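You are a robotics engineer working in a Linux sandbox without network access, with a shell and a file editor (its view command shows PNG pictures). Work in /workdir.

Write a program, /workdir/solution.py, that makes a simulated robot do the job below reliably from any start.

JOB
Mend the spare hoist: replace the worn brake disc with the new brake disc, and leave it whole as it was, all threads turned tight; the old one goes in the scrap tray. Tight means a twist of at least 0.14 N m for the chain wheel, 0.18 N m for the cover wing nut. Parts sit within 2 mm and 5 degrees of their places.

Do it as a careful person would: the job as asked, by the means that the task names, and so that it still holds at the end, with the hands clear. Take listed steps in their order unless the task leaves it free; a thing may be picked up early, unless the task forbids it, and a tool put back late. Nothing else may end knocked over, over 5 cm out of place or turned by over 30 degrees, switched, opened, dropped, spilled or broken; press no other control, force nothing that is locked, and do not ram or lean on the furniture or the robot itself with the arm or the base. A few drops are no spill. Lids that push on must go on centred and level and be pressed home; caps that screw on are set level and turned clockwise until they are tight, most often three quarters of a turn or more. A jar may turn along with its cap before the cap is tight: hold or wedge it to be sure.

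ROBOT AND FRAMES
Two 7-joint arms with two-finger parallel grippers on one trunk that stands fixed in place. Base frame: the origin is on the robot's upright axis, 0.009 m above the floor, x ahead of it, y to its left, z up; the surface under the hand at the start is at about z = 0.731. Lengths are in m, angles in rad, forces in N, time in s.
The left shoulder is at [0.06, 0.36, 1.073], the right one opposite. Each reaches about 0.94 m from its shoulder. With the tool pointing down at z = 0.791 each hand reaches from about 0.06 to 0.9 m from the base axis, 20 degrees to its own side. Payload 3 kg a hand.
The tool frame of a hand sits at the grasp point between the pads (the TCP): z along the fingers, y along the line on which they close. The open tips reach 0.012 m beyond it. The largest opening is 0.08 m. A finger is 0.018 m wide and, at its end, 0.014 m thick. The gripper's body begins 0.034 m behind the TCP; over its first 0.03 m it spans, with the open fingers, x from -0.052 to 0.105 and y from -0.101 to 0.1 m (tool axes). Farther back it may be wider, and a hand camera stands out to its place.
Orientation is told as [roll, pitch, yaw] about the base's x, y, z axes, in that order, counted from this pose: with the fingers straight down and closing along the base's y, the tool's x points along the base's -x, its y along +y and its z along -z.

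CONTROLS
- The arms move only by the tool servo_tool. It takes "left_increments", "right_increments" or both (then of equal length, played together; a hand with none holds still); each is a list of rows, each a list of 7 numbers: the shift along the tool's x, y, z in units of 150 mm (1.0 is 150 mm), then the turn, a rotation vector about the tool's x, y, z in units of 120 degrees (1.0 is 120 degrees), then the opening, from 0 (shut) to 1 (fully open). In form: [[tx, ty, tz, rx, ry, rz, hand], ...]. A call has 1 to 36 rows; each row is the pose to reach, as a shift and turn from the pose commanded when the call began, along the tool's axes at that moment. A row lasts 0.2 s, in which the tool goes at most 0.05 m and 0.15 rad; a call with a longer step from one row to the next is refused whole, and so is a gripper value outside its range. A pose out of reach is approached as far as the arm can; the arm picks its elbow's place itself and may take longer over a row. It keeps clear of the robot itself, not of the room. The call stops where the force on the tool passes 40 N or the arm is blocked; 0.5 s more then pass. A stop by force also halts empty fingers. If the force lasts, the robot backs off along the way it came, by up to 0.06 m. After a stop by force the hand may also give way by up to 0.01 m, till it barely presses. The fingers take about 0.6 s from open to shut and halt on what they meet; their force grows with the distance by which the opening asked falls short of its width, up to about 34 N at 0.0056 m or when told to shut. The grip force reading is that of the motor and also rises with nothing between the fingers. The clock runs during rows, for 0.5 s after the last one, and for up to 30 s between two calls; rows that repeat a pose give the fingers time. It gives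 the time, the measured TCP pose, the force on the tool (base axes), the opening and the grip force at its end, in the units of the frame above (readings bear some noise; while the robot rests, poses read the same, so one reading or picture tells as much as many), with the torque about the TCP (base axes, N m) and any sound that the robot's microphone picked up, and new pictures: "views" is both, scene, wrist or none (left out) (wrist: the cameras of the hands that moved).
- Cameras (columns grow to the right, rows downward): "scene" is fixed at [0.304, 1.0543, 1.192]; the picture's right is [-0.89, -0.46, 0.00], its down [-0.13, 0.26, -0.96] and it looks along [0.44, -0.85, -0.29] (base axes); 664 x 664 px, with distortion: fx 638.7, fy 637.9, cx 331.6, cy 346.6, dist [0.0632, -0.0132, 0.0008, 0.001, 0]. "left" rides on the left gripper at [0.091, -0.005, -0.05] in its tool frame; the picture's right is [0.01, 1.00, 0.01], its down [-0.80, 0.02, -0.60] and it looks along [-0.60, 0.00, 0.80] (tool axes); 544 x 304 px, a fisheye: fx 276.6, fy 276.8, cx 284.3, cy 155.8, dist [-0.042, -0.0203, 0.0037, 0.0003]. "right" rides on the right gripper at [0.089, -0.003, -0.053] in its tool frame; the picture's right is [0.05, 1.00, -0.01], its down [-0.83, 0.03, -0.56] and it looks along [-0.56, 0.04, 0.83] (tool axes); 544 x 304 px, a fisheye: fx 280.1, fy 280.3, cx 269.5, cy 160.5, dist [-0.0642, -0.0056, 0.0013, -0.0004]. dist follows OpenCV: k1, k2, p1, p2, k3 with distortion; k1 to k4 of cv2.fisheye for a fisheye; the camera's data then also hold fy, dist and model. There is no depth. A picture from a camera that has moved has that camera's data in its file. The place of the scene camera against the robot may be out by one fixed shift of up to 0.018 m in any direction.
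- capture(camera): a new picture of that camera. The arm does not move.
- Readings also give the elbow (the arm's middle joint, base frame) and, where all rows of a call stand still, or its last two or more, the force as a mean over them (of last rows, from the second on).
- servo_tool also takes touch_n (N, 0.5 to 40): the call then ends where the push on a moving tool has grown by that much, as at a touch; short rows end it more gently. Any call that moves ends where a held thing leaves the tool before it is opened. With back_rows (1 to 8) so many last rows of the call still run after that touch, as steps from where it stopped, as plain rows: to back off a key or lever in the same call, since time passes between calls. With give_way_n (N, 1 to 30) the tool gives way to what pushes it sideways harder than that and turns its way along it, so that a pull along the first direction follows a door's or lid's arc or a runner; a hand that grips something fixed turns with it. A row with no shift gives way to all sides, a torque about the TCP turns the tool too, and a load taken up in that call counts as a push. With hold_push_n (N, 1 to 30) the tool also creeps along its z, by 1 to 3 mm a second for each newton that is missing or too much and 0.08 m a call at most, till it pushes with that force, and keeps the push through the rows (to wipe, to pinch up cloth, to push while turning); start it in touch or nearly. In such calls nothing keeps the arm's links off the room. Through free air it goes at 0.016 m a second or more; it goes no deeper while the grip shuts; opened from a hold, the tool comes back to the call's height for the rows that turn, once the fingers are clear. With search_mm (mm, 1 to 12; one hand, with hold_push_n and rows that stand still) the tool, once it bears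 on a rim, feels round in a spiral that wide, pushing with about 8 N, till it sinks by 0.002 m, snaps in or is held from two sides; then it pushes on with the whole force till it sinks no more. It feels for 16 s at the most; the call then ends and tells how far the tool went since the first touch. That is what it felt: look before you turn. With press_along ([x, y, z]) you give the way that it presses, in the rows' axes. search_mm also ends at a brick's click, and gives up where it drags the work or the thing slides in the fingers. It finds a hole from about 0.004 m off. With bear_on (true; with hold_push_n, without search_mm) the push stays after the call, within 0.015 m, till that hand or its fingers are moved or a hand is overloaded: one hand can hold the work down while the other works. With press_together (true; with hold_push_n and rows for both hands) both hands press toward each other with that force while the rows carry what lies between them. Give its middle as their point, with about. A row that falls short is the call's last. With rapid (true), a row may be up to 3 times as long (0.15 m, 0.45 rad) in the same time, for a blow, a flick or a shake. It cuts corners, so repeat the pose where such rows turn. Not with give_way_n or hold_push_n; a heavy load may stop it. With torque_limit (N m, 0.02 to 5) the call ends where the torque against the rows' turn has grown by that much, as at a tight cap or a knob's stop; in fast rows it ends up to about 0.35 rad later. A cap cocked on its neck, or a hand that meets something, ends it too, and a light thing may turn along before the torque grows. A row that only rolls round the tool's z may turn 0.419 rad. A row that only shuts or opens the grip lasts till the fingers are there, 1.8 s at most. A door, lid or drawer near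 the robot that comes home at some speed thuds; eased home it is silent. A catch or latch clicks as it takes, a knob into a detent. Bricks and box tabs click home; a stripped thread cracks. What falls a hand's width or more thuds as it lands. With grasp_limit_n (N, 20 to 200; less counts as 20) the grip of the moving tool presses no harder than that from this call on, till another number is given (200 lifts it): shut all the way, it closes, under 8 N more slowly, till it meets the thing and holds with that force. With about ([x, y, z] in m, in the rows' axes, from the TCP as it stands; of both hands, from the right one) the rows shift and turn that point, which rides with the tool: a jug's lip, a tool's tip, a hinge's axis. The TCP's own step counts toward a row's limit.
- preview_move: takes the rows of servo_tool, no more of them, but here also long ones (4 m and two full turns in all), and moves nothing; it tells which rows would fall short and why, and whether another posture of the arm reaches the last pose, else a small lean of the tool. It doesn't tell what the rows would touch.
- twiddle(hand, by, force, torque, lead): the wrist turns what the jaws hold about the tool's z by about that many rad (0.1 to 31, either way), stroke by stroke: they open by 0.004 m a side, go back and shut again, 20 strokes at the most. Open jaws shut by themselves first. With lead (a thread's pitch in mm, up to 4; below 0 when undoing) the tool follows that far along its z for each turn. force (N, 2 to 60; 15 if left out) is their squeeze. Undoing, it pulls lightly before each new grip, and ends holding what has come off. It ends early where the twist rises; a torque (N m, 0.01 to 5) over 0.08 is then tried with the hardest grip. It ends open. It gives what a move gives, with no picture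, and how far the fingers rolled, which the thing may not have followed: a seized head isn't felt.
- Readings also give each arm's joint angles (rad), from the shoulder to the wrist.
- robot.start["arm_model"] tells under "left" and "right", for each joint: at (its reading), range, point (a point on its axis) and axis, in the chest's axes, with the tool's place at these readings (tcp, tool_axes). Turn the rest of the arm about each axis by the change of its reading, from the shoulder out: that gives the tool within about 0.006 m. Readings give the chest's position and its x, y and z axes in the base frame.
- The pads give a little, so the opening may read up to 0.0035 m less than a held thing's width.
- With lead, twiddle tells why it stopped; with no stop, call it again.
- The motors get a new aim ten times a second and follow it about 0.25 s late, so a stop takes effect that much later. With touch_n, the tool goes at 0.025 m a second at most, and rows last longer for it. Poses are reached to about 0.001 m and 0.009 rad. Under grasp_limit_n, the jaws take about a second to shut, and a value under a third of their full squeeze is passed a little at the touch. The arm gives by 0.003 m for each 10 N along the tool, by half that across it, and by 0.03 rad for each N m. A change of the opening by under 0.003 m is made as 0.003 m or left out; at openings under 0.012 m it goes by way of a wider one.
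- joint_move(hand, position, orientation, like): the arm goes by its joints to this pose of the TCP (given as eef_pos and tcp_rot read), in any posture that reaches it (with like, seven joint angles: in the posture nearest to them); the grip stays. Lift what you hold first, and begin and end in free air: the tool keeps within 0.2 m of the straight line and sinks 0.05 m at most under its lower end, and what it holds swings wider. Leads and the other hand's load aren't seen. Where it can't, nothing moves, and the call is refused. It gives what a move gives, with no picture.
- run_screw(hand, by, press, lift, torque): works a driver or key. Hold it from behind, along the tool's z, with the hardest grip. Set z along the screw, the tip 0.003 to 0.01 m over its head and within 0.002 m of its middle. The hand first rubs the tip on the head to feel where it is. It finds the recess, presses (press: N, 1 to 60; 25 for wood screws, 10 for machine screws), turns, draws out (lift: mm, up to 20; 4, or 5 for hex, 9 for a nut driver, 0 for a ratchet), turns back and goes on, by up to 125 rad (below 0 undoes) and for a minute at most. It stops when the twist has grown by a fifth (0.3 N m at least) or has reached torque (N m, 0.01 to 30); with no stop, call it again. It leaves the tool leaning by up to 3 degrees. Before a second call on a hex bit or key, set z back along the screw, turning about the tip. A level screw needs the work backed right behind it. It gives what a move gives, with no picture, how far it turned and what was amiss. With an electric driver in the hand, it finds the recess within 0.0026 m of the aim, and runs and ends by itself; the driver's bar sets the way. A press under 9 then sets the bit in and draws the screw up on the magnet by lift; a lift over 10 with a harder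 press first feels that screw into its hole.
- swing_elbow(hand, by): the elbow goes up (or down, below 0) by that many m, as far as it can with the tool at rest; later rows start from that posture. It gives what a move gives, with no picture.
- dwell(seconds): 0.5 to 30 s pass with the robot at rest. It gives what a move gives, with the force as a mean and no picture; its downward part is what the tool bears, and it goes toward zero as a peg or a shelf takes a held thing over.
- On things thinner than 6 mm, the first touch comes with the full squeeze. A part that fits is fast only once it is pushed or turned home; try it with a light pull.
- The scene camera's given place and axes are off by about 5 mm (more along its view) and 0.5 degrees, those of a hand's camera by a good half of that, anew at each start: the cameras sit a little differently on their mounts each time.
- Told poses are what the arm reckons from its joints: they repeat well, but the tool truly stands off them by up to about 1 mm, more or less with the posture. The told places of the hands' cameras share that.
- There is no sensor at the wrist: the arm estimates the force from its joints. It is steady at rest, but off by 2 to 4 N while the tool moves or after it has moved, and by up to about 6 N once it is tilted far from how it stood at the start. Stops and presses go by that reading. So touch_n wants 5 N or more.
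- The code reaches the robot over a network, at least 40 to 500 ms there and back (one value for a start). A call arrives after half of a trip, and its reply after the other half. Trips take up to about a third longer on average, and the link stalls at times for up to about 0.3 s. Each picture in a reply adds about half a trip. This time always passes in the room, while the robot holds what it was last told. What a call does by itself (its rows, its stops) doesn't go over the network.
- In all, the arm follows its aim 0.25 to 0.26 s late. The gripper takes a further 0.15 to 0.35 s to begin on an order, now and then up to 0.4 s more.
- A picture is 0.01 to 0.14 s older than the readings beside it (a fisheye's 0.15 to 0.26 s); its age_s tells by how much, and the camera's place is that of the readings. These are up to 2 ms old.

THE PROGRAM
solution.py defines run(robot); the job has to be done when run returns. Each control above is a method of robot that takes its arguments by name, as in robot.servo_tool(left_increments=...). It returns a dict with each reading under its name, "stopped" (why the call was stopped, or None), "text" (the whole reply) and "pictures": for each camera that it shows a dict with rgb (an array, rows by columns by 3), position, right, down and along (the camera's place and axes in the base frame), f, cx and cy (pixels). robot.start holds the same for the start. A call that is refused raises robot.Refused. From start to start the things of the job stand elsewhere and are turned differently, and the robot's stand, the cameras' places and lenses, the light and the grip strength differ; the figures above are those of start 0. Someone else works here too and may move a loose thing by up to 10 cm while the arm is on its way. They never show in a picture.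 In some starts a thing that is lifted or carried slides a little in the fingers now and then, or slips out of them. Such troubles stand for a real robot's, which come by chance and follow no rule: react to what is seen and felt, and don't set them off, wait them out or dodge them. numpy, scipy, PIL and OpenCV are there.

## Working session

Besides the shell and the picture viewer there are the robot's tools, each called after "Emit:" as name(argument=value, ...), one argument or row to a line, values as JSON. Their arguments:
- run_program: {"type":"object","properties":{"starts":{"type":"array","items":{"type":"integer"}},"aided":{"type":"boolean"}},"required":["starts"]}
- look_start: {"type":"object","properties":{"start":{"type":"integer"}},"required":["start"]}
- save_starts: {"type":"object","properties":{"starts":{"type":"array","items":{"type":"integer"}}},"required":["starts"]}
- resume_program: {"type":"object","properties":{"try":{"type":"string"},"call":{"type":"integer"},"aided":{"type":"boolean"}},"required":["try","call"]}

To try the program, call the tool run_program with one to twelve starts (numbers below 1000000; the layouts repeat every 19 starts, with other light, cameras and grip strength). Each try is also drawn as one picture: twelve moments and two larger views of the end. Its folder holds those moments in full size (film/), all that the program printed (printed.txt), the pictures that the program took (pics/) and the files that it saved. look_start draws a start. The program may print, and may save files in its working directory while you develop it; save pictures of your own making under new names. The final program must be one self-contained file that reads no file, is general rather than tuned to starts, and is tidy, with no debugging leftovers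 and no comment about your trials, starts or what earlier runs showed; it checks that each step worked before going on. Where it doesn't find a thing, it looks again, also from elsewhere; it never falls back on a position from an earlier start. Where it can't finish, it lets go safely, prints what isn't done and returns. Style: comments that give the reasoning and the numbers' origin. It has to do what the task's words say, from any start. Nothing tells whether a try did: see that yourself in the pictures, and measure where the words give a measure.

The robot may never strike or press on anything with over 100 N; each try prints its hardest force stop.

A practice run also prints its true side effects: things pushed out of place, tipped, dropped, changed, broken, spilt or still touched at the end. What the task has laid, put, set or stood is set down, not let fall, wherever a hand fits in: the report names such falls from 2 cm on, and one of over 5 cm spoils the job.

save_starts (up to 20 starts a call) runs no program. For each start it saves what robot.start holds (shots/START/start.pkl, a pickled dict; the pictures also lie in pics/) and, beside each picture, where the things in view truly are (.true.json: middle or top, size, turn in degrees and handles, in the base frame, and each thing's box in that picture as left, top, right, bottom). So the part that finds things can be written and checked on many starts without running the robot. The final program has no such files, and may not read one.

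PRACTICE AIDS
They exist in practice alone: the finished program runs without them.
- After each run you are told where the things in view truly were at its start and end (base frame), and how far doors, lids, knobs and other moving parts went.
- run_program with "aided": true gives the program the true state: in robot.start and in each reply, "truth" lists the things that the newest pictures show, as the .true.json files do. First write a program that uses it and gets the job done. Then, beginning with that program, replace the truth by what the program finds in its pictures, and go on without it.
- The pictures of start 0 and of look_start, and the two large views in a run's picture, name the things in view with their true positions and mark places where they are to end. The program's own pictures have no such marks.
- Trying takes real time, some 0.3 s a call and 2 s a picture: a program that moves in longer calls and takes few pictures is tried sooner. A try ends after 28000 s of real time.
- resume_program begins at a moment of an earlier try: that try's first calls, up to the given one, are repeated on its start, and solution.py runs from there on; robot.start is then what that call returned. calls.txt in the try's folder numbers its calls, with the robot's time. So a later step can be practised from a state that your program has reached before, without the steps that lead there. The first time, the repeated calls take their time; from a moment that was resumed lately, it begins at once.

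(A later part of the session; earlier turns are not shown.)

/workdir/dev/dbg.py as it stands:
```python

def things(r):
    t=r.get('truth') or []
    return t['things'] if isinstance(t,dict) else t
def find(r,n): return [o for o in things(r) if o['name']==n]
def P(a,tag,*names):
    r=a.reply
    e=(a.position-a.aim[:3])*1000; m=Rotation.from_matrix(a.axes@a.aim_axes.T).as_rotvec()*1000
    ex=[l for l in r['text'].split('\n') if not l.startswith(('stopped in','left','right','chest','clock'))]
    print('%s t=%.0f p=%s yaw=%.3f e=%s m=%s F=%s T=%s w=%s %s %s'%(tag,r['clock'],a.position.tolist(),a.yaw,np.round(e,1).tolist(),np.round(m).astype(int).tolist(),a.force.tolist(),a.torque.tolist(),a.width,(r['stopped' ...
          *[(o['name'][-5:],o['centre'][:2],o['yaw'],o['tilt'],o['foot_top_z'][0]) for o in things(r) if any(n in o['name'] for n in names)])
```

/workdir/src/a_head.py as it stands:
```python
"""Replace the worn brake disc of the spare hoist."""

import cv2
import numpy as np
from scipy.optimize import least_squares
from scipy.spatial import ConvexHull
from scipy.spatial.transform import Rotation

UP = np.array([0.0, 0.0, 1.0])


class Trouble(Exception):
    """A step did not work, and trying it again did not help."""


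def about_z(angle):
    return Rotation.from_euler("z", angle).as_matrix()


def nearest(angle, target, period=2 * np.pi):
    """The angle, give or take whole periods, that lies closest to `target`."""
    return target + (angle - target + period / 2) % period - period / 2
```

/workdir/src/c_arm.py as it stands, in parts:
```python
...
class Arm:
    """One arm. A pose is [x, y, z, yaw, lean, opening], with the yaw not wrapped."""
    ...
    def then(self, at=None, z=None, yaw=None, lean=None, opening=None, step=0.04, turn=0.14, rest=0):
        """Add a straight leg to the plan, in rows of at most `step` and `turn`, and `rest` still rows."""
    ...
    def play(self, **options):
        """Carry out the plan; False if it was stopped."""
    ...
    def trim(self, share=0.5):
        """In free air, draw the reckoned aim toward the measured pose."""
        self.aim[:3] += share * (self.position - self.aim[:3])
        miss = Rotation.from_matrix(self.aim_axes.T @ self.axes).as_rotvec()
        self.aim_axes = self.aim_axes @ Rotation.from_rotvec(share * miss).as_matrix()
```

```bash
cd /workdir; sed -i "s/(r\['stopped'\] or '')\[:110\]/(r['stopped'] or '').split(': ')[-1][:38]/" dev/dbg.py
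cat > dev/t1.py <<'EOF'
def run(robot):
    L=Arm(robot,'left')
    c=np.array([0.7322,0.1338])
    L.then(z=0.93).then([0.551,0.089],yaw=-1.2,opening=0.05,rest=2).play(); L.trim(1)
    L.then([0.551,0.089,0.745],rest=2).then(opening=0).play(views='wrist'); P(L,'shut','cap')
    L.then(z=0.92).then(c,rest=2).play(); P(L,'over','cap'); L.trim()
    for off in ([0.003,0],[0,-0.002],[-0.001,0.001],[0,0],[0.002,0.002]):
        L.then(z=0.905).then(c+off,rest=2).play()
        L.then(z=0.875,step=0.002).play(touch_n=5); P(L,'touch %s'%off,'cap')
    L.then(rest=2).play(search_mm=5,hold_push_n=12); P(L,'search','cap')
    L.then(opening=0.04).then(z=0.915,lean=0).then(c,opening=0).play(); P(L,'up','cap'); L.trim(1)
    L.then(c).then(z=0.89,step=0.002).play(touch_n=6); P(L,'touch','cap')
    for i in range(6):
        L.then(z=L.aim[2]-0.003,rest=2).play(); P(L,'press','cap')
    L.then(z=0.94,rest=2).play(); P(L,'up','cap','wheel')
    # cover
    y=np.radians(-174.3)
    L.then([0.531,0.38],yaw=y,opening=0.07,rest=2).play(); L.trim()
    L.then([0.531,0.38,0.765],rest=2).then(opening=0).play(views='wrist'); P(L,'shut','t cover')
    L.then(z=0.95).then(c,rest=2).play(); P(L,'over','t cover'); L.trim()
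    for off,dy in (([0,0],0),([0.001,0],0),([-0.001,0],0),([0,0],0.015),([0,0],-0.015),([0,0.001],0),([0,-0.001],0),([-0.002,0.001],-0.04)):
        L.then(z=0.915).then(c+off,yaw=y+dy,rest=2).play()
        L.then(z=0.87,step=0.003).play(touch_n=6); P(L,'touch %s'%off,'t cover')
    L.then(rest=2).play(search_mm=5,hold_push_n=8); P(L,'search','t cover')
    L.then(opening=0.07).then(z=0.94).play(views='wrist'); P(L,'up','t cover')
EOF
cat src/a_head.py src/c_arm.py dev/dbg.py dev/t1.py > solution.py
```

```text
(no output)
```

Emit:
resume_program(
  try="014_start0",
  call=339,
  aided=true,
)

```text
start 0: the program ran to its end; ended at 787 s after 44 calls; force stops 0; side effects: none; picture: runs/016_start0/film.png
truly, at the start (base frame, m): bronze backing ring middle [0.732, 0.133, 0.819], turned -85.0 degrees; ratchet middle [0.732, 0.133, 0.826], turned -85.0 degrees; new brake disc middle [0.721, 0.386, 0.75], turned 64.0 degrees; hoist cover middle [0.732, 0.133, 0.868], turned -85.0 degrees; chain wheel middle [0.732, 0.133, 0.853], turned -85.0 degrees; cover wing nut middle [0.726, 0.195, 0.873], turned 176.0 degrees; cover wing nut middle [0.738, 0.071, 0.872], turned -91.0 degrees; worn brake disc middle [0.732, 0.133, 0.833], turned -85.0 degrees; hoist scrap top [0.646, -0.1, 0.735], turned -69.0 degrees; scrap tray middle [0.646, -0.1, 0.745], turned -69.0 degrees
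truly, at the end (base frame, m): bronze backing ring middle [0.732, 0.133, 0.819], turned -85.0 degrees; ratchet middle [0.732, 0.133, 0.826], turned -85.0 degrees; new brake disc middle [0.732, 0.133, 0.833], turned 64.0 degrees; hoist cover middle [0.731, 0.133, 0.868], turned -85.0 degrees; chain wheel middle [0.732, 0.133, 0.853], turned -172.0 degrees; cover wing nut middle [0.55, 0.25, 0.74], turned -87.0 degrees; cover wing nut middle [0.548, 0.168, 0.74], turned -85.0 degrees; worn brake disc middle [0.646, -0.101, 0.738], turned -84.0 degrees; hoist scrap top [0.646, -0.1, 0.735], turned -69.0 degrees; scrap tray middle [0.646, -0.1, 0.745], turned -69.0 degrees; disc rest middle [0.724, 0.385, 0.739], turned -105.0 degrees; hoist leaflet middle [0.958, 0.471, 0.87], turned -89.0 degrees
82   ('cover', [0.531, 0.379], -84.0, 0, 0.731)
over t=744 p=[0.7319, 0.1338, 0.9493] yaw=-3.040 e=[-0.3, 0.0, -0.7] m=[-2, 4, 2] F=[-0.2, -0.6, -1.2] T=[0.1, -0.14, -0.07] w=0.0482   ('cover', [0.733, 0.133], -84.0, 0, 0.915)
touch [0, 0] t=748 p=[0.7326, 0.1336, 0.895] yaw=-3.040 e=[0.4, -0.2, 0.0] m=[-5, 2, 2] F=[-0.4, -0.8, -0.3] T=[0.07, -0.17, 0.06] w=0.0482 the force on the tool changed by as mu  ('cover', [0.733, 0.133], -84.0, 0, 0.861)
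touch [0.001, 0] t=752 p=[0.7336, 0.1333, 0.8953] yaw=-3.040 e=[0.4, -0.5, 0.0] m=[-2, 1, 2] F=[0.5, 0.8, 1.7] T=[-0.2, 0.09, -0.02] w=0.0482 the force on the tool changed by as mu  ('cover', [0.734, 0.132], -84.0, 0, 0.861)
touch [-0.001, 0] t=756 p=[0.7314, 0.1338, 0.8949] yaw=-3.039 e=[0.2, 0.0, 0.0] m=[-2, 1, 3] F=[0.6, 0.2, -1.0] T=[0.03, -0.02, -0.07] w=0.0482 the force on the tool changed by as mu  ('cover', [0.732, 0.133], -84.0, 0, 0.861)
touch [0, 0] t=760 p=[0.7326, 0.1335, 0.8949] yaw=-3.032 e=[0.4, -0.3, 0.0] m=[-4, 2, -5] F=[0.6, 1.7, -0.8] T=[-0.32, -0.08, 0.02] w=0.0482 the force on the tool changed by as mu  ('cover', [0.733, 0.132], -83.0, 0, 0.861)
touch [0, 0] t=764 p=[0.7327, 0.134, 0.8952] yaw=-3.057 e=[0.5, 0.2, 0.0] m=[-2, -2, 0] F=[-0.3, 0.8, -0.1] T=[-0.09, -0.04, -0.07] w=0.0482 the force on the tool changed by as mu  ('cover', [0.733, 0.133], -85.0, 0, 0.861)
touch [0, 0.001] t=768 p=[0.7326, 0.1348, 0.8947] yaw=-3.044 e=[0.4, 0.0, 0.0] m=[-3, -2, -2] F=[0.2, -1.1, 0.8] T=[0.11, -0.17, -0.12] w=0.0482 the force on the tool changed by as mu  ('cover', [0.733, 0.134], -84.0, 0, 0.861)
touch [0, -0.001] t=772 p=[0.733, 0.1328, 0.8953] yaw=-3.042 e=[0.8, 0.0, 0.0] m=[-3, -2, 0] F=[-0.7, -1.0, 0.0] T=[0.26, -0.16, 0.0] w=0.0482 the force on the tool changed by as mu  ('cover', [0.733, 0.132], -84.0, 0, 0.861)
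touch [-0.002, 0.001] t=776 p=[0.7306, 0.1339, 0.895] yaw=-3.082 e=[0.4, -0.9, 0.0] m=[0, -1, 0] F=[-1.0, -1.0, 0.0] T=[-0.09, -0.21, 0.01] w=0.0482 the force on the tool changed by as mu  ('cover', [0.731, 0.133], -86.0, 0, 0.861)
search t=785 p=[0.731, 0.1343, 0.8793] yaw=-3.059 e=[0.0, 0.0, 0.0] m=[0, 0, 0] F=[0.2, 0.1, 2.4] T=[-0.13, -0.04, -0.05] w=0.0482 it sank and bears again, or is held fr ['the left tool went since the first touch: [0.0003, -0.0002, -0.0153]'] ('cover', [0.732, 0.133], -84.0, 0, 0.846)
up t=787 p=[0.7307, 0.1348, 0.9398] yaw=-3.077 e=[-0.3, 0.5, -0.2] m=[0, -2, 5] F=[-0.5, -0.9, 0.4] T=[-0.02, -0.15, -0.03] w=0.0702   ('cover', [0.731, 0.133], -85.0, 0, 0.846)
```

```bash
cd /workdir; cat runs/016_start0/printed.txt | cut -c1-330 | head -22; tail -1 runs/016_start0/calls.txt
```

```text
shut t=690 p=[0.5504, 0.0886, 0.7448] yaw=-1.192 e=[-0.6, -0.4, -0.2] m=[-2, -1, 8] F=[-0.3, 0.9, 1.0] T=[-0.11, -0.01, -0.03] w=0.0214   ('t cap', [0.549, 0.089], -84.0, 0, 0.731)
over t=693 p=[0.7327, 0.1347, 0.9196] yaw=-1.192 e=[0.5, 0.9, -0.4] m=[-2, -1, 8] F=[-0.8, 0.5, 0.5] T=[-0.04, -0.1, 0.01] w=0.0214   ('t cap', [0.732, 0.135], -84.0, 0, 0.906)
touch [0.003, 0] t=697 p=[0.7351, 0.1336, 0.8934] yaw=-1.202 e=[-0.1, -0.2, 0.0] m=[-2, -1, -2] F=[0.7, -0.3, 2.0] T=[0.09, 0.0, 0.0] w=0.0214 the force on the tool changed by as mu  ('t cap', [0.734, 0.134], -84.0, 0, 0.879)
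touch [0, -0.002] t=701 p=[0.7324, 0.1329, 0.8848] yaw=-1.203 e=[0.2, 1.1, 0.0] m=[-2, -1, -3] F=[-1.4, -0.3, 1.3] T=[0.1, -0.31, -0.05] w=0.0214 the force on the tool changed by as mu  ('t cap', [0.732, 0.133], -84.0, 0, 0.871)
touch [-0.001, 0.001] t=705 p=[0.7312, 0.1347, 0.8932] yaw=-1.201 e=[0.0, -0.1, 0.0] m=[-2, -1, -1] F=[-0.5, 0.8, 1.1] T=[-0.06, -0.19, 0.07] w=0.0214 the force on the tool changed by as mu  ('t cap', [0.73, 0.135], -84.0, 0, 0.879)
touch [0, 0] t=710 p=[0.7327, 0.1333, 0.8848] yaw=-1.201 e=[0.5, -0.5, 0.0] m=[-3, -1, -1] F=[-0.1, -0.7, 1.8] T=[-0.01, -0.08, 0.12] w=0.0214 the force on the tool changed by as mu  ('t cap', [0.732, 0.133], -84.0, 0, 0.871)
touch [0.002, 0.002] t=714 p=[0.7338, 0.1358, 0.8931] yaw=-1.201 e=[-0.4, 0.0, 0.0] m=[-3, -1, -1] F=[0.4, -0.2, 1.2] T=[-0.08, 0.06, -0.11] w=0.0214 the force on the tool changed by as mu  ('t cap', [0.733, 0.135], -84.0, 0, 0.879)
search t=719 p=[0.7326, 0.1327, 0.8849] yaw=-1.201 e=[0.0, 0.0, 0.0] m=[0, 0, 0] F=[0.9, 0.5, 2.1] T=[-0.1, -0.05, -0.17] w=0.0214 it sank and bears again, or is held fr ['the left tool went since the first touch: [-0.0016, -0.0028, -0.0084]'] ('t cap', [0.732, 0.133], -85.0, 1, 0.871)
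up t=721 p=[0.7324, 0.1338, 0.9144] yaw=-1.201 e=[0.2, 0.0, -0.6] m=[3, -3, -1] F=[-0.3, 0.3, -0.4] T=[-0.06, -0.02, -0.05] w=0.0   ('t cap', [0.732, 0.133], -84.0, 0, 0.871)
touch t=724 p=[0.7327, 0.1334, 0.8984] yaw=-1.201 e=[0.0, -0.4, 0.0] m=[0, 5, -1] F=[-0.1, 0.3, 3.2] T=[0.0, -0.08, -0.05] w=0.0 the force on the tool changed by as mu  ('t cap', [0.732, 0.133], -84.0, 0, 0.871)
press t=725 p=[0.7328, 0.1333, 0.8982] yaw=-1.201 e=[0.1, -0.5, 2.8] m=[-2, 5, -1] F=[-1.8, 0.8, 7.7] T=[0.02, -0.06, -0.06] w=0.0   ('t cap', [0.732, 0.133], -84.0, 0, 0.871)
press t=726 p=[0.7329, 0.1335, 0.8981] yaw=-1.201 e=[0.2, -0.3, 5.7] m=[-3, 3, -1] F=[-2.7, 0.3, 12.4] T=[0.0, -0.05, -0.06] w=0.0   ('t cap', [0.732, 0.133], -84.0, 1, 0.871)
press t=728 p=[0.7328, 0.1338, 0.8969] yaw=-1.201 e=[0.1, 0.0, 7.5] m=[-1, 4, -1] F=[-5.8, 1.7, 16.6] T=[0.11, 0.02, -0.05] w=0.0  ['heard: snap'] ('t cap', [0.732, 0.133], -84.0, 1, 0.87)
press t=729 p=[0.7328, 0.1338, 0.8969] yaw=-1.201 e=[0.1, 0.0, 10.5] m=[-1, 2, -1] F=[-8.0, 2.6, 21.8] T=[0.13, 0.05, -0.04] w=0.0   ('t cap', [0.732, 0.133], -84.0, 1, 0.87)
press t=730 p=[0.7329, 0.1338, 0.8968] yaw=-1.199 e=[0.2, 0.0, 13.4] m=[0, 0, 1] F=[-10.3, 3.5, 26.9] T=[0.15, 0.09, -0.03] w=0.0   ('t cap', [0.732, 0.133], -84.0, 1, 0.87)
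press t=732 p=[0.7329, 0.1339, 0.8968] yaw=-1.199 e=[0.2, 0.1, 16.4] m=[-1, -3, 1] F=[-9.2, 4.2, 29.9] T=[0.17, 0.09, -0.03] w=0.0   ('t cap', [0.732, 0.133], -84.0, 1, 0.87)
up t=733 p=[0.7324, 0.134, 0.9397] yaw=-1.201 e=[-0.3, 0.2, -0.3] m=[0, 5, -1] F=[-0.3, -0.5, 0.6] T=[0.01, -0.17, -0.05] w=0.0   ('wheel', [0.732, 0.133], -172.0, 0, 0.836) ('t cap', [0.732, 0.133], -84.0, 0, 0.87)
shut t=740 p=[0.5307, 0.3798, 0.7646] yaw=-3.040 e=[-0.3, -0.2, -0.4] m=[-2, 4, 2] F=[-1.6, -0.3, 1.9] T=[0.06, -0.37, -0.14] w=0.0482   ('cover', [0.531, 0.379], -84.0, 0, 0.731)
over t=744 p=[0.7319, 0.1338, 0.9493] yaw=-3.040 e=[-0.3, 0.0, -0.7] m=[-2, 4, 2] F=[-0.2, -0.6, -1.2] T=[0.1, -0.14, -0.07] w=0.0482   ('cover', [0.733, 0.133], -84.0, 0, 0.915)
touch [0, 0] t=748 p=[0.7326, 0.1336, 0.895] yaw=-3.040 e=[0.4, -0.2, 0.0] m=[-5, 2, 2] F=[-0.4, -0.8, -0.3] T=[0.07, -0.17, 0.06] w=0.0482 the force on the tool changed by as mu  ('cover', [0.733, 0.133], -84.0, 0, 0.861)
touch [0.001, 0] t=752 p=[0.7336, 0.1333, 0.8953] yaw=-3.040 e=[0.4, -0.5, 0.0] m=[-2, 1, 2] F=[0.5, 0.8, 1.7] T=[-0.2, 0.09, -0.02] w=0.0482 the force on the tool changed by as mu  ('cover', [0.734, 0.132], -84.0, 0, 0.861)
touch [-0.001, 0] t=756 p=[0.7314, 0.1338, 0.8949] yaw=-3.039 e=[0.2, 0.0, 0.0] m=[-2, 1, 3] F=[0.6, 0.2, -1.0] T=[0.03, -0.02, -0.07] w=0.0482 the force on the tool changed by as mu  ('cover', [0.732, 0.133], -84.0, 0, 0.861)
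383 786.6 s servo_tool
```

```bash
cd /workdir; cat > dev/t1.py <<'EOF'
def run(robot):
    L=Arm(robot,'left')
    c=np.array([0.7263,0.1955])
    L.then([0.55,0.25],yaw=np.radians(-87),opening=0.044,rest=2).play(); L.trim(1)
    L.then([0.55,0.25,0.746],rest=2).then(opening=0).play(views='wrist'); P(L,'shut','nut')
    L.then(z=0.93).then(c,yaw=0.35,rest=2).play(); P(L,'over','nut'); L.trim()
    L.then(c+[0.002,0],z=0.90,rest=2).play(views='wrist')
    L.then(z=0.87,step=0.002).play(touch_n=5); P(L,'touch','nut')
    L.then(rest=2).play(search_mm=4,hold_push_n=8); P(L,'search','nut')
    z=L.aim[2]
    L.then(z=z+0.003,rest=2).play(); P(L,'pull','nut')
    L.then(z=z,rest=1).play()
    for k in range(16):
        ok=L.then(opening=0).then(c,z=z-0.000625,yaw=0.35-np.pi,turn=0.4 if k<10 else 0.1).play(torque_limit=0.3)
        if k<2 or k>9 or not ok: P(L,'turn %d'%k,'nut')
        if not ok: break
        z-=0.000625
        L.then(opening=0.044).then(yaw=0.35,turn=0.4,rest=1).play()
    y=L.aim[3]
    for i in range(1,26):
        L.then(yaw=y-i*0.02,rest=2).play(); P(L,'s','nut')
    L.then(opening=0.044,rest=2).play(views='wrist'); P(L,'open','nut')
EOF
cat src/a_head.py src/c_arm.py dev/dbg.py dev/t1.py > solution.py
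```

```text
(no output)
```

Emit:
resume_program(
  try="016_start0",
  call=383,
  aided=true,
)

```text
start 0: the program ran to its end; ended at 959 s after 63 calls; force stops 0; side effects: hoist cover is still touched; picture: runs/017_start0/film.png
truly, at the start (base frame, m): bronze backing ring middle [0.732, 0.133, 0.819], turned -85.0 degrees; ratchet middle [0.732, 0.133, 0.826], turned -85.0 degrees; new brake disc middle [0.721, 0.386, 0.75], turned 64.0 degrees; hoist cover middle [0.732, 0.133, 0.868], turned -85.0 degrees; chain wheel middle [0.732, 0.133, 0.853], turned -85.0 degrees; cover wing nut middle [0.726, 0.195, 0.873], turned 176.0 degrees; cover wing nut middle [0.738, 0.071, 0.872], turned -91.0 degrees; worn brake disc middle [0.732, 0.133, 0.833], turned -85.0 degrees; hoist scrap top [0.646, -0.1, 0.735], turned -69.0 degrees; scrap tray middle [0.646, -0.1, 0.745], turned -69.0 degrees
truly, at the end (base frame, m): bronze backing ring middle [0.732, 0.133, 0.819], turned -85.0 degrees; ratchet middle [0.732, 0.133, 0.826], turned -85.0 degrees; new brake disc middle [0.732, 0.133, 0.833], turned 64.0 degrees; hoist cover middle [0.732, 0.132, 0.868], turned -85.0 degrees; chain wheel middle [0.732, 0.133, 0.853], turned -172.0 degrees; cover wing nut middle [0.726, 0.195, 0.871], turned 27.0 degrees; cover wing nut middle [0.548, 0.168, 0.74], turned -85.0 degrees; worn brake disc middle [0.646, -0.101, 0.738], turned -84.0 degrees; hoist scrap top [0.646, -0.1, 0.735], turned -69.0 degrees; disc rest middle [0.724, 0.385, 0.739], turned -105.0 degrees; scrap tray middle [0.646, -0.1, 0.745], turned -69.0 degrees; hoist leaflet middle [0.958, 0.471, 0.87], turned -89.0 degrees
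7, 0.07, 0.61] w=0.0151   ('g nut', [0.726, 0.195], 37.0, 0, 0.862) ('g nut', [0.548, 0.168], -85.0, 0, 0.731)
s t=946 p=[0.7263, 0.1961, 0.8764] yaw=0.054 e=[-0.4, -0.1, 0.0] m=[0, -2, 7] F=[-0.2, -1.7, 2.4] T=[0.21, -0.31, 0.66] w=0.0152   ('g nut', [0.726, 0.195], 36.0, 0, 0.862) ('g nut', [0.548, 0.168], -85.0, 0, 0.731)
s t=947 p=[0.7263, 0.196, 0.8764] yaw=0.037 e=[-0.4, -0.2, 0.0] m=[0, -2, 10] F=[-0.8, -1.5, 2.4] T=[-0.02, -0.04, 0.49] w=0.0152   ('g nut', [0.726, 0.195], 35.0, 0, 0.862) ('g nut', [0.548, 0.168], -85.0, 0, 0.731)
s t=949 p=[0.7263, 0.196, 0.8764] yaw=0.018 e=[-0.4, -0.2, 0.0] m=[-2, -2, 11] F=[-0.5, -2.0, 2.2] T=[0.31, -0.3, 0.59] w=0.0152   ('g nut', [0.726, 0.195], 34.0, 0, 0.862) ('g nut', [0.548, 0.168], -85.0, 0, 0.731)
s t=950 p=[0.7263, 0.196, 0.8764] yaw=-0.007 e=[-0.4, -0.2, 0.0] m=[-2, -2, 6] F=[0.2, -1.2, 2.0] T=[0.07, 0.06, 0.66] w=0.0153   ('g nut', [0.726, 0.195], 33.0, 0, 0.862) ('g nut', [0.548, 0.168], -85.0, 0, 0.731)
s t=951 p=[0.7263, 0.196, 0.8764] yaw=-0.025 e=[-0.4, -0.2, 0.0] m=[-2, -4, 8] F=[-1.6, -0.9, 3.0] T=[-0.06, 0.13, 0.54] w=0.0153   ('g nut', [0.726, 0.195], 32.0, 0, 0.862) ('g nut', [0.548, 0.168], -85.0, 0, 0.731)
s t=952 p=[0.7262, 0.196, 0.8764] yaw=-0.040 e=[-0.5, -0.2, 0.0] m=[-2, -2, 13] F=[-1.7, -1.4, 3.1] T=[0.03, 0.1, 0.52] w=0.0153   ('g nut', [0.726, 0.195], 31.0, 0, 0.862) ('g nut', [0.548, 0.168], -85.0, 0, 0.731)
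s t=954 p=[0.7262, 0.196, 0.8764] yaw=-0.063 e=[-0.5, -0.2, 0.0] m=[-2, -3, 10] F=[-1.1, -1.0, 2.4] T=[-0.08, 0.21, 0.59] w=0.0154   ('g nut', [0.726, 0.195], 30.0, 0, 0.862) ('g nut', [0.548, 0.168], -85.0, 0, 0.731)
s t=955 p=[0.7262, 0.196, 0.8764] yaw=-0.084 e=[-0.5, -0.2, 0.0] m=[-2, -2, 9] F=[-0.4, -1.6, 1.2] T=[0.27, -0.29, 0.64] w=0.0154   ('g nut', [0.726, 0.195], 29.0, 0, 0.862) ('g nut', [0.548, 0.168], -85.0, 0, 0.731)
s t=956 p=[0.7262, 0.196, 0.8764] yaw=-0.097 e=[-0.5, -0.2, 0.0] m=[-2, -2, 16] F=[-0.2, -0.9, 1.4] T=[-0.17, 0.22, 0.56] w=0.0154   ('g nut', [0.726, 0.195], 28.0, 0, 0.862) ('g nut', [0.548, 0.168], -85.0, 0, 0.731)
s t=958 p=[0.7262, 0.196, 0.8764] yaw=-0.122 e=[-0.5, -0.2, 0.0] m=[-2, -2, 11] F=[1.2, -0.4, 1.6] T=[-0.14, 0.18, 0.64] w=0.0155   ('g nut', [0.726, 0.195], 27.0, 0, 0.862) ('g nut', [0.548, 0.168], -85.0, 0, 0.731)
open t=959 p=[0.7266, 0.1982, 0.8771] yaw=-0.140 e=[-0.1, 2.0, 0.7] m=[-5, -3, -7] F=[-0.6, 5.0, 2.3] T=[-0.22, -0.12, -0.03] w=0.0439   ('g nut', [0.726, 0.195], 27.0, 0, 0.862) ('g nut', [0.548, 0.168], -85.0, 0, 0.731)
```

```bash
cd /workdir; cat runs/017_start0/printed.txt | sed "s/('g nut', \[0.548, 0.168\], -85.0, 0, 0.731)//" | cut -c1-330 | head -30; tail -1 runs/017_start0/calls.txt
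```

```text
shut t=793 p=[0.5504, 0.2502, 0.7466] yaw=-1.517 e=[0.4, 0.2, 0.6] m=[3, -5, 1] F=[-0.4, -1.3, 1.9] T=[0.09, -0.09, 0.04] w=0.0151   ('g nut', [0.55, 0.25], -87.0, 0, 0.731) 
over t=798 p=[0.7266, 0.1956, 0.9313] yaw=0.354 e=[0.3, 0.1, 1.3] m=[1, -4, 4] F=[-2.0, -0.8, 1.1] T=[-0.02, -0.3, 0.09] w=0.0151   ('g nut', [0.725, 0.194], 20.0, 0, 0.915) 
touch t=802 p=[0.7283, 0.1956, 0.8903] yaw=0.353 e=[0.0, 0.1, 0.0] m=[1, -4, 3] F=[-0.4, 0.5, 1.8] T=[-0.03, -0.09, 0.03] w=0.0151 the force on the tool changed by as mu  ('g nut', [0.727, 0.194], 20.0, 0, 0.875) 
search t=810 p=[0.7272, 0.1964, 0.8859] yaw=0.349 e=[0.0, 0.0, 0.0] m=[0, 0, 0] F=[-1.0, -0.8, 1.2] T=[-0.01, -0.14, -0.08] w=0.0151 it sank and bears again, or is held fr ['the left tool went since the first touch: [-0.0013, 0.001, -0.0047]'] ('g nut', [0.726, 0.195], 19.0, 0, 0.87) 
pull t=811 p=[0.7272, 0.1961, 0.8889] yaw=0.349 e=[0.0, -0.3, 0.0] m=[5, 0, -1] F=[-0.8, -0.1, 1.0] T=[-0.09, -0.19, -0.14] w=0.0151   ('g nut', [0.726, 0.195], 19.0, 0, 0.873) 
turn 0 t=815 p=[0.7251, 0.1959, 0.885] yaw=-2.794 e=[-1.2, 0.4, -0.3] m=[2, 3, -2] F=[-4.7, 2.5, 2.0] T=[-0.12, -0.04, -0.05] w=0.0151   ('g nut', [0.726, 0.195], -161.0, 0, 0.869) 
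turn 1 t=822 p=[0.7255, 0.1958, 0.8836] yaw=-2.796 e=[-0.8, 0.3, -1.0] m=[1, 3, -4] F=[-4.6, 2.0, 0.6] T=[-0.04, -0.13, 0.01] w=0.0151   ('g nut', [0.726, 0.195], 19.0, 0, 0.869) 
turn 10 t=885 p=[0.7259, 0.1962, 0.8782] yaw=-2.794 e=[-0.4, 0.7, -0.8] m=[2, 1, -2] F=[-0.4, 3.3, 1.6] T=[-0.02, 0.1, -0.02] w=0.0151   ('g nut', [0.726, 0.195], -162.0, 0, 0.864) 
turn 11 t=899 p=[0.726, 0.1962, 0.8785] yaw=-2.789 e=[-0.3, 0.7, 0.1] m=[2, 3, 3] F=[-2.1, 3.5, 3.8] T=[-0.17, 0.01, 0.04] w=0.0151   ('g nut', [0.726, 0.195], 19.0, 0, 0.863) 
turn 12 t=910 p=[0.7261, 0.1964, 0.8767] yaw=-2.793 e=[-0.2, 0.9, -1.1] m=[1, 3, -1] F=[-1.4, 3.7, 2.2] T=[-0.1, 0.05, -0.06] w=0.0151   ('g nut', [0.726, 0.195], -160.0, 0, 0.862) 
turn 13 t=921 p=[0.7258, 0.1959, 0.8769] yaw=-2.777 e=[-0.5, 0.4, -0.3] m=[3, 3, 15] F=[-1.7, 4.3, 1.7] T=[-0.28, -0.02, 0.18] w=0.0147   ('g nut', [0.726, 0.195], 51.0, 0, 0.862) 
turn 14 t=926 p=[0.7267, 0.1962, 0.8764] yaw=0.367 e=[0.0, 0.0, 0.0] m=[0, 0, 0] F=[-0.3, 0.4, 2.9] T=[0.13, -0.09, 0.26] w=0.0145 the torque grew by the amount asked; t  ('g nut', [0.726, 0.195], 50.0, 0, 0.862) 
s t=927 p=[0.7266, 0.1961, 0.8764] yaw=0.346 e=[-0.1, -0.1, 0.0] m=[-1, -3, -1] F=[-0.3, 0.3, 1.6] T=[0.01, -0.21, 0.3] w=0.0147   ('g nut', [0.726, 0.195], 50.0, 0, 0.862) 
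s t=928 p=[0.7265, 0.1961, 0.8764] yaw=0.328 e=[-0.2, -0.1, 0.0] m=[-1, -4, 1] F=[-0.8, -0.1, 1.7] T=[-0.15, -0.14, 0.29] w=0.0148   ('g nut', [0.726, 0.195], 50.0, 0, 0.862) 
s t=930 p=[0.7265, 0.1961, 0.8764] yaw=0.311 e=[-0.2, -0.1, 0.0] m=[-1, -4, 4] F=[-0.7, 0.2, 2.1] T=[-0.13, -0.15, 0.42] w=0.0148   ('g nut', [0.726, 0.195], 49.0, 0, 0.862) 
s t=931 p=[0.7264, 0.1961, 0.8764] yaw=0.290 e=[-0.3, -0.1, 0.0] m=[1, -4, 3] F=[-0.4, 0.4, 2.1] T=[-0.08, -0.18, 0.44] w=0.0148   ('g nut', [0.726, 0.195], 48.0, 0, 0.862) 
s t=932 p=[0.7264, 0.1961, 0.8764] yaw=0.269 e=[-0.3, -0.1, 0.0] m=[-1, -4, 2] F=[-0.5, 0.9, 1.6] T=[-0.19, -0.16, 0.51] w=0.0149   ('g nut', [0.726, 0.195], 47.0, 0, 0.862) 
s t=934 p=[0.7264, 0.1961, 0.8764] yaw=0.253 e=[-0.3, -0.1, 0.0] m=[-1, -4, 6] F=[-1.7, 1.1, 1.8] T=[-0.37, -0.25, 0.3] w=0.0149   ('g nut', [0.726, 0.195], 46.0, 0, 0.862) 
s t=935 p=[0.7264, 0.1961, 0.8764] yaw=0.227 e=[-0.3, -0.1, 0.0] m=[-1, -4, 0] F=[-1.3, 0.4, 0.6] T=[-0.24, -0.28, 0.3] w=0.0149   ('g nut', [0.726, 0.195], 45.0, 0, 0.862) 
s t=936 p=[0.7264, 0.1961, 0.8764] yaw=0.210 e=[-0.3, -0.1, 0.0] m=[2, -2, 3] F=[-1.8, 1.2, 0.9] T=[-0.39, -0.27, 0.39] w=0.0149   ('g nut', [0.726, 0.195], 44.0, 0, 0.862) 
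s t=937 p=[0.7263, 0.1961, 0.8764] yaw=0.189 e=[-0.4, -0.1, 0.0] m=[1, -4, 2] F=[-0.6, 0.0, 0.7] T=[0.03, -0.41, 0.61] w=0.015   ('g nut', [0.726, 0.195], 43.0, 0, 0.862) 
s t=938 p=[0.7264, 0.1961, 0.8764] yaw=0.174 e=[-0.3, -0.1, 0.0] m=[-1, -4, 7] F=[-1.1, -1.0, 0.9] T=[0.18, -0.38, 0.53] w=0.015   ('g nut', [0.726, 0.195], 42.0, 0, 0.862) 
s t=940 p=[0.7263, 0.1961, 0.8764] yaw=0.152 e=[-0.4, -0.1, 0.0] m=[-1, -4, 5] F=[-1.0, -0.3, 1.9] T=[-0.25, -0.12, 0.45] w=0.015   ('g nut', [0.726, 0.195], 41.0, 0, 0.862) 
s t=941 p=[0.7263, 0.1961, 0.8764] yaw=0.134 e=[-0.4, -0.1, 0.0] m=[-2, -3, 7] F=[-1.0, -0.7, 1.3] T=[0.19, -0.38, 0.56] w=0.015   ('g nut', [0.726, 0.195], 40.0, 0, 0.862) 
s t=942 p=[0.7263, 0.1961, 0.8764] yaw=0.112 e=[-0.4, -0.1, 0.0] m=[-2, -4, 5] F=[-1.0, -0.5, 2.0] T=[-0.23, -0.07, 0.4] w=0.0151   ('g nut', [0.726, 0.195], 39.0, 0, 0.862) 
s t=944 p=[0.7263, 0.196, 0.8764] yaw=0.093 e=[-0.4, -0.2, 0.0] m=[-2, -4, 6] F=[-0.5, -1.4, 1.8] T=[0.03, -0.15, 0.46] w=0.0151   ('g nut', [0.726, 0.195], 38.0, 0, 0.862) 
s t=945 p=[0.7263, 0.1961, 0.8764] yaw=0.073 e=[-0.4, -0.1, 0.0] m=[0, -2, 6] F=[-0.6, -1.1, 2.7] T=[-0.27, 0.07, 0.61] w=0.0151   ('g nut', [0.726, 0.195], 37.0, 0, 0.862) 
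s t=946 p=[0.7263, 0.1961, 0.8764] yaw=0.054 e=[-0.4, -0.1, 0.0] m=[0, -2, 7] F=[-0.2, -1.7, 2.4] T=[0.21, -0.31, 0.66] w=0.0152   ('g nut', [0.726, 0.195], 36.0, 0, 0.862) 
s t=947 p=[0.7263, 0.196, 0.8764] yaw=0.037 e=[-0.4, -0.2, 0.0] m=[0, -2, 10] F=[-0.8, -1.5, 2.4] T=[-0.02, -0.04, 0.49] w=0.0152   ('g nut', [0.726, 0.195], 35.0, 0, 0.862) 
s t=949 p=[0.7263, 0.196, 0.8764] yaw=0.018 e=[-0.4, -0.2, 0.0] m=[-2, -2, 11] F=[-0.5, -2.0, 2.2] T=[0.31, -0.3, 0.59] w=0.0152   ('g nut', [0.726, 0.195], 34.0, 0, 0.862) 
446 959.2 s servo_tool
```

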